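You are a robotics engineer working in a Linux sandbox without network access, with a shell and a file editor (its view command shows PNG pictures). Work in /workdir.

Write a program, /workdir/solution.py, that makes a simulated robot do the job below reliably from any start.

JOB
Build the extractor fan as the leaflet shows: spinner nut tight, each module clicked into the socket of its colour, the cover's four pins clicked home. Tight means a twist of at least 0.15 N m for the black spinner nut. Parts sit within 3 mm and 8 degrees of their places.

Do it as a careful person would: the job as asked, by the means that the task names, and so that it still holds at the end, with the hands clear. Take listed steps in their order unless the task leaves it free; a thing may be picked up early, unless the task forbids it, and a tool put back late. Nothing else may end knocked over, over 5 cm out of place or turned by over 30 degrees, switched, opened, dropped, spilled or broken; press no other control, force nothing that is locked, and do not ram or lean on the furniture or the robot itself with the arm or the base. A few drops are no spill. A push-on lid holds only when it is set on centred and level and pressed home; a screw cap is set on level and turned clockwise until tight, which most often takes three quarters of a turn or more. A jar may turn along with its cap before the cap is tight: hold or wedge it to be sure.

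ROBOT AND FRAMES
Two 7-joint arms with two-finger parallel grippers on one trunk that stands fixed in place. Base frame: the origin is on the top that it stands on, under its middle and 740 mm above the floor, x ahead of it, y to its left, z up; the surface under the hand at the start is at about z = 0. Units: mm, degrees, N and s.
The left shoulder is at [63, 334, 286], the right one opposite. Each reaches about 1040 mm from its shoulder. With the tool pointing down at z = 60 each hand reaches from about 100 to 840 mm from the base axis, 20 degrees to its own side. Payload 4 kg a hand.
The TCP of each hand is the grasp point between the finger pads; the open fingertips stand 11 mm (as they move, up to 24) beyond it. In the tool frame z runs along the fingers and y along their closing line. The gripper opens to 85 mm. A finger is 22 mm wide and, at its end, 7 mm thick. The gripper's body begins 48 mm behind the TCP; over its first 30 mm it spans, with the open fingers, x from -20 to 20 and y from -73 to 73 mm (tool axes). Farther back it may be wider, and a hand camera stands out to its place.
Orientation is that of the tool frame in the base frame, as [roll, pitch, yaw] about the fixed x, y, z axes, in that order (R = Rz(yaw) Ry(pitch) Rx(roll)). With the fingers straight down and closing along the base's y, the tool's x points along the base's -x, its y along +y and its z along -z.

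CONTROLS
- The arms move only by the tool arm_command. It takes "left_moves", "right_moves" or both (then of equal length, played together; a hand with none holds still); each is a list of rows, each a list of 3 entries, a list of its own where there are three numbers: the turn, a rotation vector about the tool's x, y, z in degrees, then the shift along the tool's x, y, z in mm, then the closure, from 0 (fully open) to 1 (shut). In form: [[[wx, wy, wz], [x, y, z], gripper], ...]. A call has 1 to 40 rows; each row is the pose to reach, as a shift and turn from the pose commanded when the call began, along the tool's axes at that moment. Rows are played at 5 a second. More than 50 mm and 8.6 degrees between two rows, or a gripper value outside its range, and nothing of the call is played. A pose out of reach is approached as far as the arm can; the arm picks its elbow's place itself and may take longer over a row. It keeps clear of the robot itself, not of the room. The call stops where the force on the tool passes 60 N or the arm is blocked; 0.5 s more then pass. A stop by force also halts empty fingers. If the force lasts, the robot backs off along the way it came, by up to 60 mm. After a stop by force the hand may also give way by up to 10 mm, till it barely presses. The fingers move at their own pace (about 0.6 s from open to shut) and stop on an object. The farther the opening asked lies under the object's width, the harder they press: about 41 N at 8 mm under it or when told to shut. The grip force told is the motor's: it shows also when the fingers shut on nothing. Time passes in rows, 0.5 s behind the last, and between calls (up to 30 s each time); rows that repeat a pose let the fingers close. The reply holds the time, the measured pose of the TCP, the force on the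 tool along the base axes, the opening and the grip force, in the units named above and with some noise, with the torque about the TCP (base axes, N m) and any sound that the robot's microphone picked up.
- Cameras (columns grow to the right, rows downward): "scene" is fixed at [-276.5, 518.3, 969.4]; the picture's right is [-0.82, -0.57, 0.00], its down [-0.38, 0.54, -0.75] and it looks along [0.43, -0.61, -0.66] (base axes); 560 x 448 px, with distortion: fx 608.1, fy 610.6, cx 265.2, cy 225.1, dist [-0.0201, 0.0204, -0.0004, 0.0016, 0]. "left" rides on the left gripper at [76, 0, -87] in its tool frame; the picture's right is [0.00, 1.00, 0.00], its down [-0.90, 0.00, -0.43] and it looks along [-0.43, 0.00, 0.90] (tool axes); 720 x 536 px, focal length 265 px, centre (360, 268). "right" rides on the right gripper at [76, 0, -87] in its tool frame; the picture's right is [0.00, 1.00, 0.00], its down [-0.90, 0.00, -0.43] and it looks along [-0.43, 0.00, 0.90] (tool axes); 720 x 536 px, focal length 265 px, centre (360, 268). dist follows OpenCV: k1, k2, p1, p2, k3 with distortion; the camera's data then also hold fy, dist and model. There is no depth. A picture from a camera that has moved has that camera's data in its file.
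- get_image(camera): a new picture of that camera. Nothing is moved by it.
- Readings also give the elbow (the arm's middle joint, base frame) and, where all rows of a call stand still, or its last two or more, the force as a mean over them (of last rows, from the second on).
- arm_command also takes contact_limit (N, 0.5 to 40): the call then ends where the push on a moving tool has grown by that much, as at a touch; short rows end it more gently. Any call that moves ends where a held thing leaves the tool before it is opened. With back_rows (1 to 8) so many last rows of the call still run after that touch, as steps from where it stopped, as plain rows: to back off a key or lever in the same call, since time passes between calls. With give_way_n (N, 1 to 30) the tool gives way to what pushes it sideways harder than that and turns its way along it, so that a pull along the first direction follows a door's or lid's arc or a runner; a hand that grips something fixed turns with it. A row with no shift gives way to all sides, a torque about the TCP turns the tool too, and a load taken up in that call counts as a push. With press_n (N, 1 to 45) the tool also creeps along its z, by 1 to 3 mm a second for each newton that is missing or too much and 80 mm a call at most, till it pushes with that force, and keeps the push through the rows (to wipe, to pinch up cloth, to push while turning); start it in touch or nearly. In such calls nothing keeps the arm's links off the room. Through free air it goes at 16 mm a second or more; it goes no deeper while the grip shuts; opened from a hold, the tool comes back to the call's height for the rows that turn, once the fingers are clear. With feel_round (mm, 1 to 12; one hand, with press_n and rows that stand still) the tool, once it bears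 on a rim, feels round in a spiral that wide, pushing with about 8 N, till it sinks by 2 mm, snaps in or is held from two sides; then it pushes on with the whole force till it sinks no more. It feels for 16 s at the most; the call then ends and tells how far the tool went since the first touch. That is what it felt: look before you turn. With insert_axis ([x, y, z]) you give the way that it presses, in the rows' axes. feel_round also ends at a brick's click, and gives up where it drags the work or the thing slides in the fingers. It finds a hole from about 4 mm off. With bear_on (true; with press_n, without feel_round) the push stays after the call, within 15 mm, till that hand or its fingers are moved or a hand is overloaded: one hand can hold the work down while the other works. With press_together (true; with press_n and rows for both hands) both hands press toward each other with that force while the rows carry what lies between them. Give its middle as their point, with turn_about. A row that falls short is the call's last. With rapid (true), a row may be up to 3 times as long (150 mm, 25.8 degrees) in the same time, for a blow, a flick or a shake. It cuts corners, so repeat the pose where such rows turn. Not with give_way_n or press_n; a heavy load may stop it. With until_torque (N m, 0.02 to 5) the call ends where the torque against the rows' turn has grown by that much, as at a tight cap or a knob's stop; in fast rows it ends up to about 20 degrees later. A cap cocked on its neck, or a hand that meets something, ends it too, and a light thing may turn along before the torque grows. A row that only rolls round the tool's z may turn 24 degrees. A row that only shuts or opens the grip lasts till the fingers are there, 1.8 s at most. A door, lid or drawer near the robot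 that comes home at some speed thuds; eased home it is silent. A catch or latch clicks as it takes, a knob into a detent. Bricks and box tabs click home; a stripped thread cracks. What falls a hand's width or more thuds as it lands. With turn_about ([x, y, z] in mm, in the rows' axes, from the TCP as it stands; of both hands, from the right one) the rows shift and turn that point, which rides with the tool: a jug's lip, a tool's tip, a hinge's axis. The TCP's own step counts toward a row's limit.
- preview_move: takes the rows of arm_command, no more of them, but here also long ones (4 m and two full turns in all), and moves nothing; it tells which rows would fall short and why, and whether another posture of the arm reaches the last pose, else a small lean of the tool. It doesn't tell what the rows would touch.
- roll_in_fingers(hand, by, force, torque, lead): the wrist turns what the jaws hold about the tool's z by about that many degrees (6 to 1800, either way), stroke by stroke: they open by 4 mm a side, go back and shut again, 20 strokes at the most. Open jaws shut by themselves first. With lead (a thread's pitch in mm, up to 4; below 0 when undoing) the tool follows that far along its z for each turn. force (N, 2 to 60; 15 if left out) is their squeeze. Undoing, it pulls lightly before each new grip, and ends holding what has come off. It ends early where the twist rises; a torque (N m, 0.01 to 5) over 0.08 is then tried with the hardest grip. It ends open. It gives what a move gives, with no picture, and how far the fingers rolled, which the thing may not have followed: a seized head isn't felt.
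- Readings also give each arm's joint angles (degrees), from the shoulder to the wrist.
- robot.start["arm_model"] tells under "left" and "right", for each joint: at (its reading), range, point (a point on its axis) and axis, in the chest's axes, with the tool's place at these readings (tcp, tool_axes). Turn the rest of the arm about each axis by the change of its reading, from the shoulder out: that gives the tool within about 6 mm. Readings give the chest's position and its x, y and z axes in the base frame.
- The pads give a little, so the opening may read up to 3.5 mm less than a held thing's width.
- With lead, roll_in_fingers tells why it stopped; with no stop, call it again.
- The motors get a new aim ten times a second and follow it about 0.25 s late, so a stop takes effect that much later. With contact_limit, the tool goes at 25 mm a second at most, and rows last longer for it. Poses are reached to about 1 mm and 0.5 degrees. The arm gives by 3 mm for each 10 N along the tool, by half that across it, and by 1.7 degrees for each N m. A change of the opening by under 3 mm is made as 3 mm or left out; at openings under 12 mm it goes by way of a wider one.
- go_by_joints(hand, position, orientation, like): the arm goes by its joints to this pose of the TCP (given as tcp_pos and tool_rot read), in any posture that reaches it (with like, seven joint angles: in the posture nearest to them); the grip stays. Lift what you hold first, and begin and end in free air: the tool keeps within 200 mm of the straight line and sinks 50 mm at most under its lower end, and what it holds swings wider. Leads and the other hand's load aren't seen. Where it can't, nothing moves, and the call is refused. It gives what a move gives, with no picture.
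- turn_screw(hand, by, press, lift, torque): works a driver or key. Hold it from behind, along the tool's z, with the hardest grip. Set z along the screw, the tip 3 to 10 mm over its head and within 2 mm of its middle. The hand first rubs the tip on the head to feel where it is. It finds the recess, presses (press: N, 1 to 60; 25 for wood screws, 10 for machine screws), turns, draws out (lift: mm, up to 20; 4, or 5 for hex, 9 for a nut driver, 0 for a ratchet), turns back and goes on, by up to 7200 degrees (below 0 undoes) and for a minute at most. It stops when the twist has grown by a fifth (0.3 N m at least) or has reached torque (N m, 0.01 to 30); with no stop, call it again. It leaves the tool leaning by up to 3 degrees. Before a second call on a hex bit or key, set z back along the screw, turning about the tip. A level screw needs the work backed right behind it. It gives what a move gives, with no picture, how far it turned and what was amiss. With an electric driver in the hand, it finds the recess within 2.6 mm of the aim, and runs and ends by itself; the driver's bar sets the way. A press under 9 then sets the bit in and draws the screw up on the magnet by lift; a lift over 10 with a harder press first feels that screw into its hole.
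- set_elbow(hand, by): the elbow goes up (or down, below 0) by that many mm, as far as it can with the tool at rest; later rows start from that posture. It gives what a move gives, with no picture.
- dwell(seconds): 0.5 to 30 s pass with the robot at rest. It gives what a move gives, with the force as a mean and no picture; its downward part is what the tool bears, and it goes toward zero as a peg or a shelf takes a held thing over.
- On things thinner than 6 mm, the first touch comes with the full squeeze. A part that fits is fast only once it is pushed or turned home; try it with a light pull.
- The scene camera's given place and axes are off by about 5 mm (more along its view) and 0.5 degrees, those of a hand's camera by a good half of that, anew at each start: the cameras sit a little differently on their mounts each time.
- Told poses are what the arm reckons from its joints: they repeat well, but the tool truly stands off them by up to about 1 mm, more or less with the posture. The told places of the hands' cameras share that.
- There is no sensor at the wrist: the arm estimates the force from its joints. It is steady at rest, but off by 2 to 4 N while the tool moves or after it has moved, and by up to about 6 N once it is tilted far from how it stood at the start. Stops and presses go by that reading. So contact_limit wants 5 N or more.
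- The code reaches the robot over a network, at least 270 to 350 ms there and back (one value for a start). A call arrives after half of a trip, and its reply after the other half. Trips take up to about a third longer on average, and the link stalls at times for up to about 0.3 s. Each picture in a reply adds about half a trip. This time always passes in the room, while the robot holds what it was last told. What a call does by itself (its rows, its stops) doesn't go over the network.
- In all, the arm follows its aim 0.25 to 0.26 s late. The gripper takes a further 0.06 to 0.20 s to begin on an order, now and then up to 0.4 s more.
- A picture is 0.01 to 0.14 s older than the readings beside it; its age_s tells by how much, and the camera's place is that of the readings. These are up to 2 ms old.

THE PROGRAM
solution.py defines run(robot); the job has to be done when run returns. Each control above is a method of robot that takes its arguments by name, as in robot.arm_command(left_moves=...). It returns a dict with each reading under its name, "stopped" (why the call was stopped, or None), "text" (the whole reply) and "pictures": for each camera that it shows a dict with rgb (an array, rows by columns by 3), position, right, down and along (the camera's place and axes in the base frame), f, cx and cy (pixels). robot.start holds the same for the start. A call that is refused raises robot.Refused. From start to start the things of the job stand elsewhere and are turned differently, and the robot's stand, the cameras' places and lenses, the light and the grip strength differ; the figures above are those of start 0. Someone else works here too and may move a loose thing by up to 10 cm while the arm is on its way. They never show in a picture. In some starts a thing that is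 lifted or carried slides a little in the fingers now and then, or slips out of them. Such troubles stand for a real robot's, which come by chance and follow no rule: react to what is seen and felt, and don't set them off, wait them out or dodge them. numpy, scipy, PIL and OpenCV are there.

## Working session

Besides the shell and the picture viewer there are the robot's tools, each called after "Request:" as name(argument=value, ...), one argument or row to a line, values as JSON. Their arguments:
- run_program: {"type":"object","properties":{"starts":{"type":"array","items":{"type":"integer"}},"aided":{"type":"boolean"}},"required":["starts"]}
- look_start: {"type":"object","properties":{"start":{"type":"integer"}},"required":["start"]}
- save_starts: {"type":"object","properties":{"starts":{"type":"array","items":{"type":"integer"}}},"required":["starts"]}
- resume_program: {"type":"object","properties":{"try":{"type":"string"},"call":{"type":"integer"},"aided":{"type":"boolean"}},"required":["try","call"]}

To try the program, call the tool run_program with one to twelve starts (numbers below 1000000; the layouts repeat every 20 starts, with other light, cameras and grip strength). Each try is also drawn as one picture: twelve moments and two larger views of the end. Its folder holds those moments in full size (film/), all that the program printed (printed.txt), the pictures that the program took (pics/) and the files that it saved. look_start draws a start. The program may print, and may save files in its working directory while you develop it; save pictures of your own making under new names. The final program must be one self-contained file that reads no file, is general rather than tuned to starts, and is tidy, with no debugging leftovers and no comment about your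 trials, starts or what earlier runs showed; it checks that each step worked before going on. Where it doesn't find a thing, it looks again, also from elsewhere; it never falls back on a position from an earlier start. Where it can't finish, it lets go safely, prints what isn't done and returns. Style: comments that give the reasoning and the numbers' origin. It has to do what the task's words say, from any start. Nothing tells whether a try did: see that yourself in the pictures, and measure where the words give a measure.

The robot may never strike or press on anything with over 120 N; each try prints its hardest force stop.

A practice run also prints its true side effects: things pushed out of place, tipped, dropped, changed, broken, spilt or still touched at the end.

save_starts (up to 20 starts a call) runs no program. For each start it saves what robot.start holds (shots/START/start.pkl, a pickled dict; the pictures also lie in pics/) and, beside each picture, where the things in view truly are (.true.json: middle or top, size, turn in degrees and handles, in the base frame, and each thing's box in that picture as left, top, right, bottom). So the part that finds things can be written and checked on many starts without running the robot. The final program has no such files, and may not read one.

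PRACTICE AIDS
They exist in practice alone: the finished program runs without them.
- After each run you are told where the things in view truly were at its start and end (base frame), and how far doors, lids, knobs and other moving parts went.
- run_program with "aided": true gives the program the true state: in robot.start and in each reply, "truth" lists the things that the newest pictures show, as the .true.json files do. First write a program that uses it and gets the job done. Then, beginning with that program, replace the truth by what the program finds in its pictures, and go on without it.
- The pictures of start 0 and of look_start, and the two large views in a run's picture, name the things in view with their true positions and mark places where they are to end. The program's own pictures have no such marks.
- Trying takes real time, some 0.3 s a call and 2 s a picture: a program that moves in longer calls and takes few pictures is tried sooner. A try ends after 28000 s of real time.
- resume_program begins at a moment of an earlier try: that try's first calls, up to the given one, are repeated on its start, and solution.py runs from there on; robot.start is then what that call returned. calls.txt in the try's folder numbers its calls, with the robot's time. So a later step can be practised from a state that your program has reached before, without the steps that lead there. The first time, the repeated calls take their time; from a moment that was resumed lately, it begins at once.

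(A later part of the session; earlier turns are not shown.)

View /workdir/v/m.png

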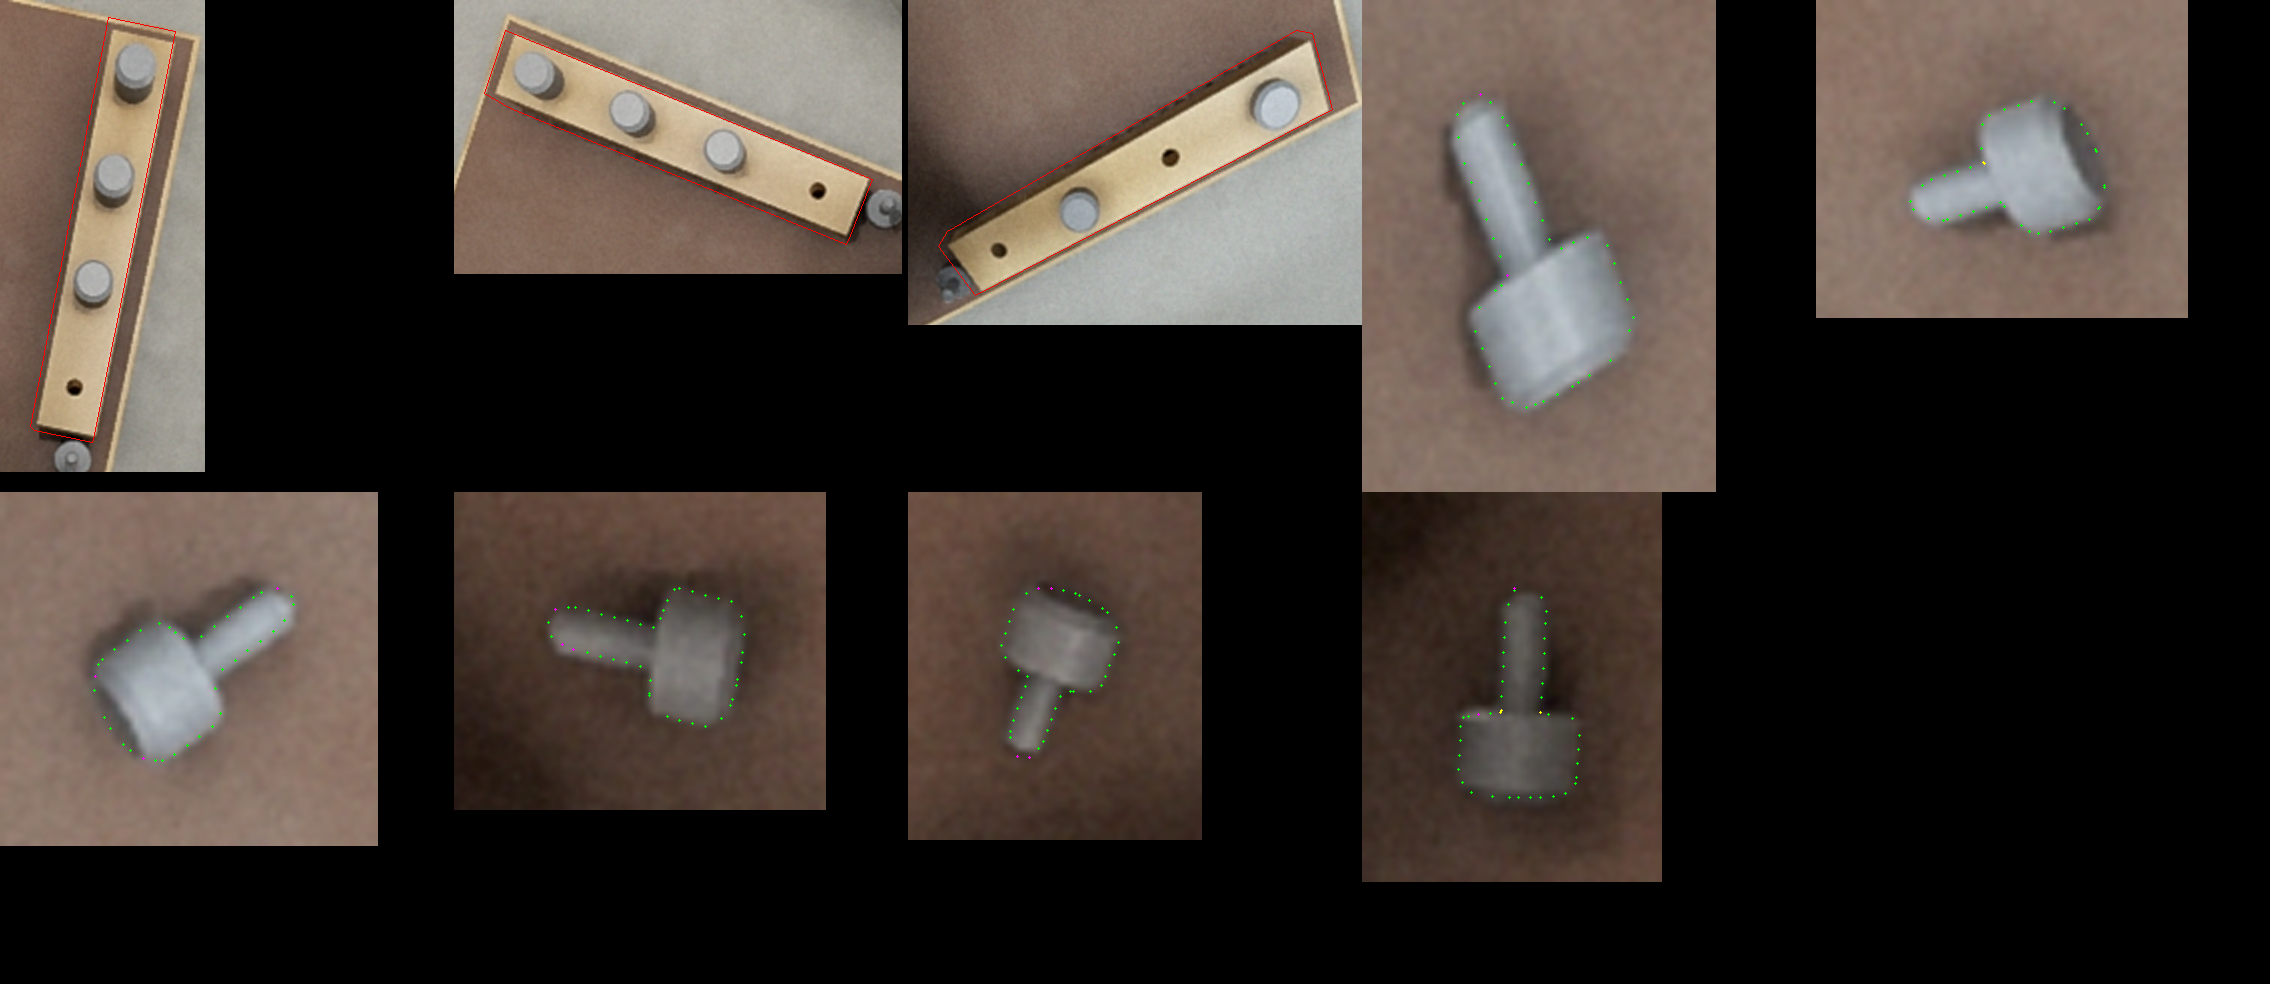

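```bash
cd /workdir && ls && ls dev src runs | head -120 && cat dev/build.sh && wc -l src/* && cat src/1_geometry.py src/2_kit.py
```

```text
dev
pics
runs
shots
solution.py
src
start0
v
dev:
a0.txt
a1.txt
base.py
build.sh
common.py
eng.py
exp_drop.py
fallen.py
hook.py
kin.py
meas_c.py
meas_h.py
meas_i.py
meas_p.py
mountL0.pkl
mountR0.pkl
off.py
pr.sh
sh.py
slide.py
sol.py
t1.py
t10.py
t11.py
t2.py
t3.py
t4.py
t5.py
t6.py
t7.py
t8.py
t9.py

runs:
002_start0
003_start0
004_start0
005_start0
006_start0
007_start0
008_start0
009_start0
010_start0
011_start0
012_start0
013_start21
014_start22
014_start23
017_start22
017_start23
018_start22
018_start23
019_start22
020_start22
020_start23
021_start22
022_start0
022_start1
022_start2
022_start3
022_start4
022_start5
022_start6
022_start7
023_start10
023_start11
023_start12
023_start13
023_start14
023_start15
023_start8
023_start9

src:
1_geometry.py
2_kit.py
3_seeing.py
4_hand.py
5_job.py
#!/bin/bash
# build.sh [clean | RUNDIR CALL]
cd /workdir; cat src/[1-9]_*.py > dev/sol.py; cp dev/sol.py solution.py
if [ "$1" != clean ]; then cat dev/hook.py >> solution.py
 if [ -n "$2" ]; then echo "_RESUME=('$1',$2)" >> solution.py; else echo "_RESUME=None" >> solution.py; fi; fi
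python -c "import solution" && wc -l solution.py
  135 src/1_geometry.py
   86 src/2_kit.py
  251 src/3_seeing.py
  154 src/4_hand.py
  450 src/5_job.py
 1076 total
"""Builds the extractor fan: motor, impeller, nut, four modules, cover, four pins.

Every part is found by its colour, measured by fitting its outline to the hand cameras' pictures,
measured again in the fingers just over its place, and set in by touch. Lengths are in mm, angles
in degrees; a pose is a 4 x 4 matrix in the base frame unless said otherwise.
"""
from dataclasses import dataclass
from itertools import product

import cv2
import numpy as np
from numpy.linalg import inv, norm
from scipy.spatial import ConvexHull
from scipy.spatial.transform import Rotation


class Setback(Exception):
    """A step didn't work out; it may be tried again."""


# ------------------------------------------------------------------------------------- geometry

def frame(shift=(0, 0, 0), turn=(0, 0, 0)):
    """The pose of a shift and a rotation vector."""
    pose = np.eye(4)
    pose[:3, :3] = Rotation.from_rotvec(np.array(turn, float), degrees=True).as_matrix()
    pose[:3, 3] = shift
    return pose


def turn_of(pose):
    return Rotation.from_matrix(pose[:3, :3]).as_rotvec(degrees=True)


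def apply(pose, points):
    return np.asarray(points, float) @ pose[:3, :3].T + pose[:3, 3]


def spun(pose, angle):
    """The pose turned about its own z."""
    return pose @ frame(turn=(0, 0, angle))


def raised(pose, height):
    return frame((0, 0, height)) @ pose


def bearing(vector):
    return np.degrees(np.arctan2(vector[1], vector[0]))


def yaw_of(pose):
    """The turn about the vertical, read off the y axis, which stays level when a tool leans."""
    return bearing(pose[:3, 1]) - 90


def tilt_of(pose):
    return np.degrees(np.arccos(np.clip(pose[2, 2], -1, 1)))


def wrap(angle, period=360):
    return (angle + period / 2) % period - period / 2


def ramp(value, low, high):
    return np.clip((value - low) / (high - low), 0, 1)


def box(length, width, bottom, top, bevel=0.0):
    return np.array([(i * (length / 2 - a), j * (width / 2 - b), z)
                     for i, j in product((-1, 1), repeat=2)
                     for a, b, c in ((0, bevel, bevel), (bevel, 0, bevel), (bevel, bevel, 0))
                     for z in (bottom + c, top - c)])


def lathe(profile, at=(0, 0), sides=24):
    """The corners of a round body, from (radius, height) pairs."""
    return np.array([(at[0] + r * np.cos(a), at[1] + r * np.sin(a), z) for r, z in profile
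                     for a in np.arange(sides) * 2 * np.pi / sides])


def disc(radius, height, at=(0, 0)):
    """A thin disc, to stand for a hole or for the sheen on a flat top."""
    return lathe([(radius, height), (radius, height + 0.05)], at)


class Shape:
    """A body made of convex pieces, each given as (stuff, corners)."""

    def __init__(self, pieces):
        self.stuff = np.array([stuff for stuff, _ in pieces])
        self.corners = np.vstack([corners for _, corners in pieces])
        planes, edges, owner, self.first = [], [], [], []
        for piece, (_, corners) in enumerate(pieces):
            hull = ConvexHull(corners)
            self.first.append(sum(map(len, planes)))
            planes.append(np.unique(hull.equations.round(5), axis=0))
            for face, side in product(range(len(hull.simplices)), range(3)):
                other = hull.neighbors[face, side]
                normals = hull.equations[[face, other], :3]
                if face < other and norm(normals[0] - normals[1]) > 1e-4:
                    edges.append([*corners[np.delete(hull.simplices[face], side)], *normals])
                    owner.append(piece)
        self.planes, self.edges, self.owner = np.vstack(planes), np.array(edges), np.array(owner)

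    def gap(self, points):
        """How near the nearest of the points comes (a lower bound; below 0 inside)."""
        beyond = points @ self.planes[:, :3].T + self.planes[:, 3]
        return np.maximum.reduceat(beyond, self.first, axis=1).min()

    def cast(self, eye, points):
        """For the rays from eye to points: the share of the way to the first hit, and its stuff."""
        rate = (points - eye) @ self.planes[:, :3].T
        rate[abs(rate) < 1e-9] = 1e-9
        way = -(self.planes[:, :3] @ eye + self.planes[:, 3]) / rate
        enter = np.maximum.reduceat(np.where(rate < 0, way, 0), self.first, axis=1)
        leave = np.minimum.reduceat(np.where(rate > 0, way, np.inf), self.first, axis=1)
        enter[enter >= leave] = np.inf
        return enter.min(1), self.stuff[enter.argmin(1)]

    def outline(self, eye, spacing):
        """Points on the pieces' silhouettes, spacing radians apart, with outward normals and stuff."""
        a, b, one, other = self.edges.transpose(1, 0, 2)
        rim = (((eye - a) * one).sum(1) > 0) != (((eye - a) * other).sum(1) > 0)
        a, b, away, owner = a[rim], b[rim], (one + other)[rim], self.owner[rim]
        out = np.cross(b - a, a - eye)
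        size = np.maximum(norm(out, axis=1), 1e-9)
        out *= (np.sign((out * away).sum(1)) / size)[:, None]
        span = size / ((a - eye) ** 2).sum(1)
        stops = np.arange(spacing / 2, span.sum() - 1e-9, spacing)
        edge = np.searchsorted(span.cumsum(), stops)
        share = (span.cumsum()[edge] - stops) / span[edge]
        return a[edge] + share[:, None] * (b - a)[edge], out[edge], self.stuff[owner[edge]]


# -------------------------------------------------------------------------------------- the kit
# The sizes were measured on the parts from several camera views. The housing's frame lies in the
# middle of its plate's top; a part's frame lies in the middle of its foot.

SOCKETS = {'red': (-58, -56), 'green': (58, -56), 'orange': (-58, 56), 'blue': (58, 56)}
POSTS = [(66, 0), (0, 66), (-66, 0), (0, -66)]
PLATE_HEIGHT = 44       # of the plate's top over the work board, on its two blocks
SOCKET_HEIGHT = 7.4
POST_HEIGHT = 36
COVER_TOP = 42
BUILT_HEIGHT = 61       # nothing stands higher over the plate than a pin that is not yet pressed
THREAD_PITCH = 1.25


def housing_shape():
    ring = lathe([(1, 0)], sides=16)
    duct, edge = 46 * ring, 80 * ring / abs(ring).max(1, keepdims=True)
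    pieces = [('plain', np.array([rim[j] + (0, 0, z) for rim in (duct, edge) for j in (k - 1, k)
                                  for z in (-3, 0)])) for k in range(16)]       # the plate
    pieces += [('plain', box(43, 43, -43, -26))]                                # the motor's seat
    pieces += [('plain', box(124, 26, -PLATE_HEIGHT, -3) + (0, y, 0)) for y in (-67, 67)]
    wall = [(23.7, 29.6, 0), (23.7, 29.6, SOCKET_HEIGHT), (20.6, 26.6, SOCKET_HEIGHT),
            (19, 25, 6.6), (19, 25, 0)]
    signs = [(1, 1), (-1, 1), (-1, -1), (1, -1), (1, 1)]
    for (colour, (x, y)), side in product(SOCKETS.items(), range(4)):
        pieces.append((colour, np.array([(x + i * length / 2, y + j * width / 2, z)
                                         for length, width, z in wall for i, j in signs[side:side + 2]])))
    pieces += [('plain', lathe([(7.5, 0), (7.5, POST_HEIGHT)], post, 12)) for post in POSTS]
    return Shape(pieces)


def impeller_shape():
    rim = [(14, 7), (36.8, 13.7), (38.8, 13.4), (40.3, 11.7), (43.1, 0.5)]
    blade = apply(frame((0, 0, 5.9), (17.5, 0, 0)),
                  [(r, side * half, z) for r, half in rim for side in (-1, 1) for z in (-0.8, 0.8)])
    return Shape([('teal', lathe([(16, 0), (16, 23)])), ('hole', disc(4.25, 23))]
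                 + [('teal', apply(frame(turn=(0, 0, 30 + 60 * k)), blade)) for k in range(6)])


HOUSING = housing_shape()
IMPELLER = impeller_shape()
MOTOR = Shape([('black', box(36, 36, 0, 20, 0.3)), ('orange', lathe([(16.3, 20), (16.3, 29)])),
               ('steel', lathe([(10.1, 29), (10.1, 33)])),
               ('steel', lathe([(4, 33), (4, 64.5), (3, 65.5)], sides=12))])
NUT = Shape([('black', lathe([(13, 0), (13, 11.5), (9, 16)])), ('sheen', disc(9, 16))])
COVER = Shape([('white', box(167.2, 167.2, 0, COVER_TOP)), ('plain', lathe([(17, COVER_TOP), (17, 57)]))]
              + [('hole', disc(4, COVER_TOP, post)) for post in POSTS])
PIN = Shape([('grey', lathe([(9, 18), (9, 26.2), (7.3, 28)])),
             ('grey', lathe([(1.8, 0), (3, 3), (3, 18)], sides=12))])
PIN_IN_RACK = Shape([('grey', lathe([(9, 18), (9, 26.2), (7.3, 28)])), ('plain', lathe([(14, 0), (14, 18)]))])


@dataclass(eq=False)
class Part:
    name: str
    shape: Shape
    colour: str         # what it is searched by: a patch of this colour ...
    patch: tuple        # ... of this radius, at this height
    period: float       # it looks the same after this turn; 0 if round
    grip: float         # the fingertips' height over its foot when it is held
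    widths: tuple       # its width there: one if round, else along its y and its x
    home: tuple         # its place in the housing's frame
    entry: float        # so far over its place it meets what guides it
    loose: float = 0    # so far over its place it stops until it is screwed or pressed home
    pose: np.ndarray = None     # where it was last seen
    clicked: bool = False
    seat: np.ndarray = None     # once it is fitted: its pose in the housing's frame

    @property
    def height(self):
        return self.shape.corners[:, 2].max()


def kit():
    """The parts in the leaflet's order."""
    parts = [Part('motor', MOTOR, 'orange', (20, 26), 90, 36.5, (8,), (0, 0, -40), 14),
             Part('impeller', IMPELLER, 'teal', (34, 10), 60, 14, (32,), (0, 0, -7), 33),
             Part('nut', NUT, 'black', (13, 10), 0, 2.6, (26,), (0, 0, 16), 10, 7)]
    parts += [Part(f'{colour} module', Shape([(colour, box(18, 24, 0, 26, 0.6))]), colour, (14, 15),
                   180, 12, (24, 18), (*at, 0), SOCKET_HEIGHT, 6.3) for colour, at in SOCKETS.items()]
    parts += [Part('cover', COVER, 'white', (83, COVER_TOP), 180, 44.5, (34,), (0, 0, -3), 39)]
    parts += [Part(f'pin {number}', PIN, 'grey', (9, 26), 0, 19.5, (18,), (*post, 23), 16, 10)
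              for number, post in enumerate(POSTS, 1)]
    return parts
```

```bash
cd /workdir && cat src/3_seeing.py
```

```text
# --------------------------------------------------------------------------------------- seeing
# Colours are compared as logarithms of red, green and blue, so that brightness drops out.

# Directions of the strong colours in the plane (log red/green, log green/blue).
HUES = {'red': (1, 0), 'brown': (0.92, 0.39), 'orange': (0.72, 0.69), 'green': (-0.64, 0.77),
        'teal': (-1, 0), 'blue': (-0.47, -0.88)}

# For each stuff, mixes of the log colours; at its outline at least one of them falls outward,
# whether the brown board, wood, white plastic or the impeller lies behind.
CUES = {'red': [(1, -1, 0)], 'orange': [(1, 0, -1)], 'green': [(-0.5, 1, -0.5)], 'blue': [(-1, 0, 1)],
        'teal': [(-1, 1, 0)], 'white': [(0.4, 0.4, 0.5)], 'steel': [(-1, 0, 1)],
        'black': [(-1.5, 0, 0.5), (-1, 0, 1), (0.7, -1, 0)], 'grey': [(-1.2, -0.3, 0.6), (-1, 0, 1)],
        'hole': [(-0.7, -0.7, -0.7)], 'sheen': [(0.7, 0.7, 0.7)]}

# Pictures are searched as plan views of the table in front of the robot, in cells of 2 mm.
CELL, PLAN_CORNER, PLAN_SIZE = 2.0, np.array([60.0, -800.0]), (330, 700)
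FINGER_ROW = 292        # the fingers fill a hand camera's picture from this row down


def to_cell(xy):
    return (np.asarray(xy)[..., :2] - PLAN_CORNER) / CELL


def to_place(cell):
    return np.asarray(cell) * CELL + PLAN_CORNER


def blur(plan, sigma):
    return cv2.GaussianBlur(np.float32(plan), (0, 0), sigma / CELL)


def peaks(plan, least, count):
    """The places of a plan's highest local peaks."""
    plan = np.float32(plan)
    rows, columns = np.nonzero((plan >= cv2.dilate(plan, np.ones((9, 9)))) & (plan > least))
    return [to_place((columns[k], rows[k])) for k in np.argsort(-plan[rows, columns])[:count]]


class View:
    """A hand camera's picture. hides lists what rides in front of it, as (shape, pose)."""

    def __init__(self, picture, mount, hides):
        self.rgb = np.asarray(picture['rgb'], np.float32)
        self.focal = picture['f']
        self.centre = np.array([picture['cx'], picture['cy']]) - 0.5
        told = frame(picture['position'])
        told[:3, :3] = Rotation.from_matrix(
            np.transpose([picture['right'], picture['down'], picture['along']])).as_matrix()
        self.pose, self.hides = told @ mount, hides
        self.tint = np.zeros(3, np.float32)

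    def pixels(self, points):
        seen = apply(inv(self.pose), points)
        return self.focal * seen[..., :2] / np.maximum(seen[..., 2:], 1e-3) + self.centre

    def sample(self, pixels):
        pixels = np.float32(pixels)
        return cv2.remap(self.rgb, pixels[..., 0], pixels[..., 1], cv2.INTER_LINEAR,
                         borderMode=cv2.BORDER_REPLICATE)

    def logs(self, rgb):
        return np.log(rgb + 12) - self.tint     # the 12 keeps the grain in black parts small

    def plan(self, level):
        """The log colours on a level plane, and which of its cells the picture shows."""
        grid = to_place(np.stack(np.meshgrid(*map(np.arange, PLAN_SIZE)), -1))
        pixels = self.pixels(np.dstack([grid, np.full(grid.shape[:2], level)]))
        shown = ((pixels > 0) & (pixels < (self.rgb.shape[1] - 1, FINGER_ROW))).all(-1)
        return self.logs(self.sample(np.clip(pixels, -1, 1e4))), shown

    def visible_outline(self, shape, pose, others):
        """The shape's outline as far as it shows: points, outward normals, stuff, and its share."""
        eye = apply(inv(pose), self.pose[:3, 3])
        points, out, stuff = shape.outline(eye, 2 / self.focal)
        out = out * norm(points - eye, axis=1, keepdims=True) / self.focal    # one pixel long
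        keep = np.isin(stuff, list(CUES)) & (shape.cast(eye, points - 0.6 * out)[1] == stuff)
        for beyond in (0.3, 1.5):
            way, behind = shape.cast(eye, points + beyond * out)
            keep &= np.isinf(way) | ((way > 0.97) & (behind != stuff))
        whole = max(keep.sum(), 1)
        points, out, stuff = apply(pose, points[keep]), out[keep] @ pose[:3, :3].T, stuff[keep]
        pixels = self.pixels(points)
        keep = ((pixels > 4) & (pixels < np.subtract(self.rgb.shape[1::-1], 5))).all(1)
        for (other, where), side in product([*others, *self.hides], (-2, 2)):
            back = inv(where)
            way, behind = other.cast(apply(back, self.pose[:3, 3]), apply(back, points + side * out))
            keep &= np.isinf(way) | ((way > 0.99) & (behind != stuff))
        return points[keep], out[keep], stuff[keep], keep.sum() / whole

    def shows_colour(self, shape, pose, others, colour):
        """Whether a shape has its own colour just inside its outline."""
        points, out, stuff, _ = self.visible_outline(shape, pose, others)
        inside = (points - 2 * out)[stuff == colour]
        return len(inside) > 0 and np.median(likeness(self.logs(self.sample(self.pixels(inside)[None])), colour)) > 0.14

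    def edges(self, points, out, stuff, reach):
        """Searches across an outline, reach pixels each way, for the edge in the picture.

        Gives the edge's offset in pixels, whether it is a clear one, and how the outline moves
        across itself in pixels for each mm that its point moves.
        """
        pixels = self.pixels(points)
        ray = points - self.pose[:3, 3]
        along = self.pixels(points + 0.01 * np.cross(ray, out)) - pixels
        along /= norm(along, axis=1, keepdims=True)
        across = along[:, ::-1] * (1, -1)
        across *= np.sign(((self.pixels(points + out) - pixels) * across).sum(1, keepdims=True))
        steps = np.arange(-reach - 2, reach + 2.01, 0.5)
        line = pixels[:, None] + steps[:, None] * across[:, None]
        profile = sum(self.sample(line + k * along[:, None]) for k in (-1, 0, 1)) / 3
        cue = np.einsum('psc,pkc->psk', self.logs(profile), [(CUES[name] * 3)[:3] for name in stuff])
        fall = (cue[:, 2:-6] - cue[:, 6:-2]).max(2)
        best = (fall * (1 - 0.4 * (steps[4:-4] / reach) ** 2)).argmax(1)
        each = np.arange(len(points))
        # A blurred edge lies where the two colours beside it mix half and half.
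        window = profile[each[:, None], best[:, None] + np.arange(9)]
        window -= window[:, -2:].mean(1, keepdims=True)
        step = window[:, :2].mean(1)
        inside = np.einsum('psc,pc->ps', window, step) / np.maximum((step ** 2).sum(1), 1)[:, None]
        offset = steps[best + 4] + 0.5 * (np.clip(inside, 0, 1).sum(1) - 4.5)
        slope = np.column_stack([across * self.focal, -(across * (pixels - self.centre)).sum(1)])
        slope = slope @ self.pose[:3, :3].T / (ray @ self.pose[:3, 2])[:, None]
        return offset, fall[each, best] > 0.08, slope


def likeness(logs, colour):
    """How strongly log colours lean toward a named colour; 0 for other colours."""
    warm, yellow = logs[..., 0] - logs[..., 1], logs[..., 1] - logs[..., 2]
    if colour not in HUES:      # black and grey have less colour than the board, which has 0.22
        return np.maximum(0.3 - np.hypot(warm, yellow), 0)
    a, b = HUES[colour]
    return np.maximum(a * warm + b * yellow - 1.2 * abs(a * yellow - b * warm), 0)


@dataclass
class Match:
    pose: np.ndarray
    support: float      # the share of the visible outline that lies on edges, in the worst view
    shown: float        # the share of the outline that is visible, in the best view
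    mount: np.ndarray   # the correction to the camera's mount, if one was asked for


def fit(shape, pose, views, leeway, reaches=(6, 4, 2.5, 2), others=(), axes=None, mount=0):
    """Moves a shape until its outline lies on the pictures' edges (robust Gauss-Newton).

    leeway is how far the pose may be off: three shifts and three turns, along axes (a pose; else
    the shape's own). mount is the same for the camera's mount. others may hide the shape.
    """
    def levers(points, slope, about):
        turning = np.radians(np.cross(points - about[:3, 3], slope))
        return np.hstack([slope @ about[:3, :3], turning @ about[:3, :3]])

    # The 13th unknown is the third of a pixel by which blur and glare swell or shrink an outline.
    stiffness = np.maximum(np.r_[leeway, np.ones(6) * mount, 0.3], 1e-4) ** -2.0
    pivot = np.eye(4) if axes is None else inv(pose) @ axes
    moved, correction = np.zeros(13), np.eye(4)
    for reach in reaches:
        found, shown = [], 0
        for number, view in enumerate(views):
            points, out, stuff, share = view.visible_outline(shape, pose, others)
            if len(points) >= 10:
                offsets, clear, slope = view.edges(points, out, stuff, reach)
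                ones = np.ones(len(points))
                rows = np.c_[levers(points, slope, pose @ pivot), -levers(points, slope, view.pose), ones]
                # Neighbouring points err alike, so a view counts as 80 points at the most.
                found.append((rows, offsets, clear * min(1, 80 / len(points)), stuff, number * ones))
                shown = max(shown, share)
        if not found:
            return Match(pose, 0, 0, correction)
        rows, offsets, trust, stuff, source = map(np.concatenate, zip(*found))
        step = np.zeros(13)
        for scale in np.geomspace(reach / 2, 0.4, 8):
            weighted = rows.T * (trust / (1 + ((offsets - rows @ step) / scale) ** 2))
            step = np.linalg.solve(weighted @ rows + np.diag(stiffness), weighted @ offsets - stiffness * moved)
        moved[:12] += step[:12]
        pose = pose @ pivot @ frame(step[:3], step[3:6]) @ inv(pivot)
        shift = frame(step[6:9], step[9:12])
        correction = correction @ shift
        for view in views:
            view.pose = view.pose @ shift
    agrees = (trust > 0) & (abs(offsets - rows @ step) < 1)
    counts = agrees | (stuff != 'sheen')    # a sheen depends on the light and may be missing
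    support = min(agrees[source == k].sum() / max(counts[source == k].sum(), 1) for k in set(source))
    return Match(pose, support, shown, correction)


def spot_pattern(marks, least, level):
    """The pose at which each of several plans answers at its own offset; marks are (plan, offset)."""
    pose = None
    for yaw in range(0, 360, 4):
        score = np.inf
        for plan, at in marks:
            x, y, _ = apply(frame(turn=(0, 0, yaw)), (*at, 0)) / CELL
            score = np.minimum(score, np.roll(plan, (-round(y), -round(x)), (0, 1)))
        if score.max() > least:
            least, pose = score.max(), frame((*peaks(score, 0, 1)[0], level), (0, 0, yaw))
    return pose


def spot_housing(view, level):
    """A rough pose of the housing, from its four coloured sockets."""
    logs, shown = view.plan(level + SOCKET_HEIGHT / 2)
    marks = []
    for colour, at in SOCKETS.items():
        # The top-hat keeps the sockets' thin walls and drops wide patches such as the board.
        walls = cv2.morphologyEx(blur(likeness(logs, colour), 1.5), cv2.MORPH_TOPHAT, np.ones((7, 7)))
        marks.append((blur(walls * shown, 9), at))
    return spot_pattern(marks, 0.004, level)


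def spot_cover(view, level):
    """A rough pose of the cover, from its four holes; the louvres run along its y."""
    logs, shown = view.plan(level + COVER_TOP)
    bright = blur(logs.mean(2), 1)
    ring = cv2.circle(np.zeros((9, 9), np.uint8), (4, 4), 4, 1)
    spots = blur(cv2.dilate((cv2.erode(bright, ring) - bright) * shown, np.ones((3, 3))), 2)
    pose = spot_pattern([(spots, at) for at in POSTS], 0.1, level)
    if pose is None:
        return None
    lines = np.array([[(x, y, COVER_TOP) for x in range(-40, 41)] for y in (-30, 30)])
    return max((pose, spun(pose, 90)),
               key=lambda way: view.sample(view.pixels(apply(way, lines))).std(1).sum())


def spot_board(views, level):
    """The four corners of the brown work board."""
    brown = 0
    for view in views:
        logs, shown = view.plan(level)
        brown = np.maximum(brown, blur(likeness(logs, 'brown') * shown, 4))
    _, labels, sizes, _ = cv2.connectedComponentsWithStats(np.uint8(brown > 0.11))
    if len(sizes) < 2:
        return None
    cells = np.argwhere(labels == 1 + sizes[1:, cv2.CC_STAT_AREA].argmax())[:, ::-1]
    return to_place(cv2.boxPoints(cv2.minAreaRect(np.float32(cells))))


def spot_part(view, part, level, region):
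    """Rough poses at which the part may stand on a level, within a region of the plan."""
    if part.shape is COVER:
        return [pose for pose in [spot_cover(view, level)] if pose is not None]
    radius, height = part.patch
    logs, shown = view.plan(level + height)
    # The board has a likeness of 0.1 to several colours. With the cap, a top paled by glare counts fully.
    like = blur(ramp(likeness(logs, part.colour), 0.12, 0.3) * shown, 0.7 * radius)
    (yy, xy), (_, xx) = map(np.gradient, np.gradient(like))
    # The lesser curvature is high on a patch, but not along an edge or a line.
    patches = (-(xx + yy) / 2 - np.hypot((xx - yy) / 2, xy)) * (0.7 * radius / CELL) ** 2
    turns = np.arange(0, part.period, 30 if part.period > 60 else 20) if part.period else [0]
    return [frame((*at, level), (0, 0, yaw)) for at in peaks(blur(patches.clip(0) * region, radius / 2), 0.02, 8) for yaw in turns]
```

```bash
cd /workdir && cat src/4_hand.py
```

```text
# ---------------------------------------------------------------------------------------- hands

CAMERA = np.array([76, 0, -87])     # in the tool's frame
WRIST = 309.5                       # from the TCP back to the wrist's centre (from arm_model)
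REACH = (260, 715)                  # from shoulder to wrist, with the elbow 4 degrees off its stops


def tip_length(width):
    """How far the fingertips stand beyond the TCP: they swing on links 57 mm long."""
    return np.sqrt(57.15 ** 2 - (width / 2 - 6.5) ** 2) - 33.4


def tool_pose(at, yaw, lean=0):
    """Fingers down, the camera opposite to the yaw's bearing; a lean lowers the camera."""
    return frame(at, (0, 0, yaw)) @ frame(turn=(0, 180 - lean, 0))


def finger_corners(width):
    """The convex pieces of both fingers in the tool's frame: pad, back, inner and outer link."""
    face, tip = width / 2, tip_length(width)
    pieces = [[(11, face, tip), (11, face + 8, tip), (11, face, tip - 38), (11, face + 8, tip - 38)],
              [(8, face + 8, tip - 6), (8, face + 14, tip - 10), (15, face + 8, -48), (15, face + 31, -40)],
              [(20, face, tip - 40), (20, face + 16, tip - 40), (20, 0, -55), (20, 30, -55)],
              [(14, face + 8, tip - 52), (14, face + 26, tip - 47), (14, 50, -88), (14, 73, -78)]]
    return [np.array([(i * x, side * y, z) for x, y, z in piece for i in (-1, 1)])
            for piece in pieces for side in (-1, 1)]


def hand_points(width):
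    """Points on the fingers and on the underside of the hand camera, in the tool's frame."""
    return np.vstack([*finger_corners(width), list(product((65, 100), (-45, 0, 45), (-70,)))])


class Hand:
    """One arm with its gripper and camera."""

    def __init__(self, robot, side):
        self.robot, self.side = robot, side
        model = robot.start['arm_model'][side]
        self.shoulder = np.add(robot.start['chest position'], (*model['point'][0][:2], 0))
        self.outward = np.sign(self.shoulder[1])
        # +1 if the last joint's reading grows with the tool's yaw
        self.sense = -np.sign(np.dot(model['axis'][6], model['tool_axes'][2]))
        self.mount, self.tint = np.eye(4), None
        self.closure = 0.0
        self.load = self.held = None    # the part in the fingers, and its pose in the tool's frame
        self.heard = ''
        self.read(robot.start)

    def read(self, reply, aim=None):
        """Takes in a reply; aim is the pose that the call commanded, if that is known."""
        self.pose = frame(reply[f'{self.side}_tcp_pos'])
        self.pose[:3, :3] = Rotation.from_euler('xyz', reply[f'{self.side}_tool_rot'], degrees=True).as_matrix()
        # Rows count from the commanded pose, round which the true one scatters by 0.3 mm. So a known
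        # aim is only drawn a little toward the reading, unless a touch has set the two apart.
        miss = np.eye(4) if aim is None else inv(self.pose) @ aim
        keep = 0.7 if norm(miss[:3, 3]) < 1.5 else 0
        self.aim = self.pose @ frame(keep * miss[:3, 3], keep * turn_of(miss))
        self.width = reply[f'{self.side}_grip_width']
        self.joints = reply[f'{self.side}_joint angles']
        self.heard += reply.get('heard') or ''
        return reply['stopped']

    def bearing(self, point):
        return bearing(point[:2] - self.shoulder[:2])

    def strain(self, pose):
        """How awkward a pose is for this arm; infinite if it can't take it."""
        wrist = apply(pose, (0, 0, -WRIST))
        # The last joint is at its middle with the camera turned away from the shoulder.
        twist = abs(wrap(yaw_of(pose) - self.bearing(wrist) - 180))
        from_other_arm = norm(wrist[:2] - self.shoulder[:2] * (1, -1))
        if twist > 135 or from_other_arm < 150 or not REACH[0] < norm(wrist - self.shoulder) < REACH[1]:
            return np.inf
        return (twist / 90) ** 2

    def play(self, poses, **options):
        """Plays poses as rows, 20 a call so that none turns by half a circle. Tells why it stopped."""
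        for first in range(0, len(poses), 20):
            batch = poses[first:first + 20]
            steps = [inv(self.aim) @ pose for pose in batch]
            rows = [[turn_of(step).tolist(), step[:3, 3].tolist(), self.closure] for step in steps]
            stopped = self.read(self.robot.arm_command(**{f'{self.side}_moves': rows}, **options), batch[-1])
            if self.load and self.width < min(self.load.widths) - 5:
                lost, self.load = self.load, None
                lost.pose = self.pose @ self.held
                raise Setback(f'the {lost.name} slipped out of the fingers')
            if stopped:
                return stopped
        return None

    def move(self, *goals, pace=40):
        """Goes through free air to the goals in straight lines, pace mm a row."""
        poses, here, joint = [], self.aim, self.joints[6]
        for goal in goals:
            # Turn the way round that keeps the last joint within its range.
            swing = wrap(self.bearing(goal[:3, 3]) - self.bearing(here[:3, 3]))
            turn = min(wrap(yaw_of(goal) - yaw_of(here)) + np.array([0, -360, 360]),
                       key=lambda angle: abs(joint + self.sense * (angle - swing)))
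            joint += self.sense * (turn - swing)
            rest = turn_of(inv(here) @ frame(turn=(0, 0, -turn)) @ goal)
            shift = goal[:3, 3] - here[:3, 3]
            count = int(max(norm(shift) / pace, (abs(turn) + norm(rest)) / 8)) + 1
            for share in np.arange(1, count + 1) / count:
                poses.append(frame(turn=(0, 0, share * turn)) @ here @ frame(turn=share * rest))
                poses[-1][:3, 3] = here[:3, 3] + share * shift
            here = goal
        stopped = self.play(poses + [here])
        if stopped or norm(self.pose[:3, 3] - here[:3, 3]) > 8:
            raise Setback(f'the {self.side} hand did not arrive ({stopped or "out of reach"})')

    def raise_elbow(self):
        """Left alone, the elbow drifts sideways from move to move until the shoulder meets its stops."""
        if abs(self.joints[2]) > 25:
            self.read(self.robot.set_elbow(hand=self.side, by=200), self.aim)

    def rise(self, height, pace=10):
        self.move(raised(self.aim, height), pace=pace)

    def lower(self, depth, force, pace=2):
        """Goes straight down until the push has grown by force. Tells whether it did."""
        count = int(abs(depth) / pace) + 1
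        return bool(self.play([raised(self.aim, -depth * (k + 1) / count) for k in range(count)],
                              contact_limit=force))

    def open_to(self, width):
        self.load = None
        self.closure = float(np.clip(1 - width / 85, 0, 1))
        self.play([self.aim] * 2)

    def roll(self, by, **options):
        """Screws what lies between the jaws, which end open. Tells whether its twist stopped that."""
        self.load = stopped = None
        while by >= 6 and not stopped:      # a call lasts a minute at the most
            reply = self.robot.roll_in_fingers(hand=self.side, by=by, force=15, lead=THREAD_PITCH, **options)
            stopped = self.read(reply)
            by -= max(reply['fingers rolled'], 30)
        self.closure = 1 - self.width / 85
        return 'twist' in (stopped or '')

    def look(self):
        fingers = Shape([('plain', corners) for corners in finger_corners(self.width)])
        view = View(self.robot.get_image(camera=self.side)['pictures'][self.side], self.mount,
                    [(fingers, self.pose)])
        if self.tint is None:
            # The first picture is a wide one; its brighter parts are the grey table and white things.
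            logs = view.logs(view.rgb[:FINGER_ROW].reshape(-1, 3))
            logs = logs[logs.max(1) < np.log(260)]
            bright = logs[logs.mean(1) > np.median(logs.mean(1))]
            self.tint = np.median(bright - bright.mean(1, keepdims=True), axis=0)
        view.tint = self.tint
        return view
```

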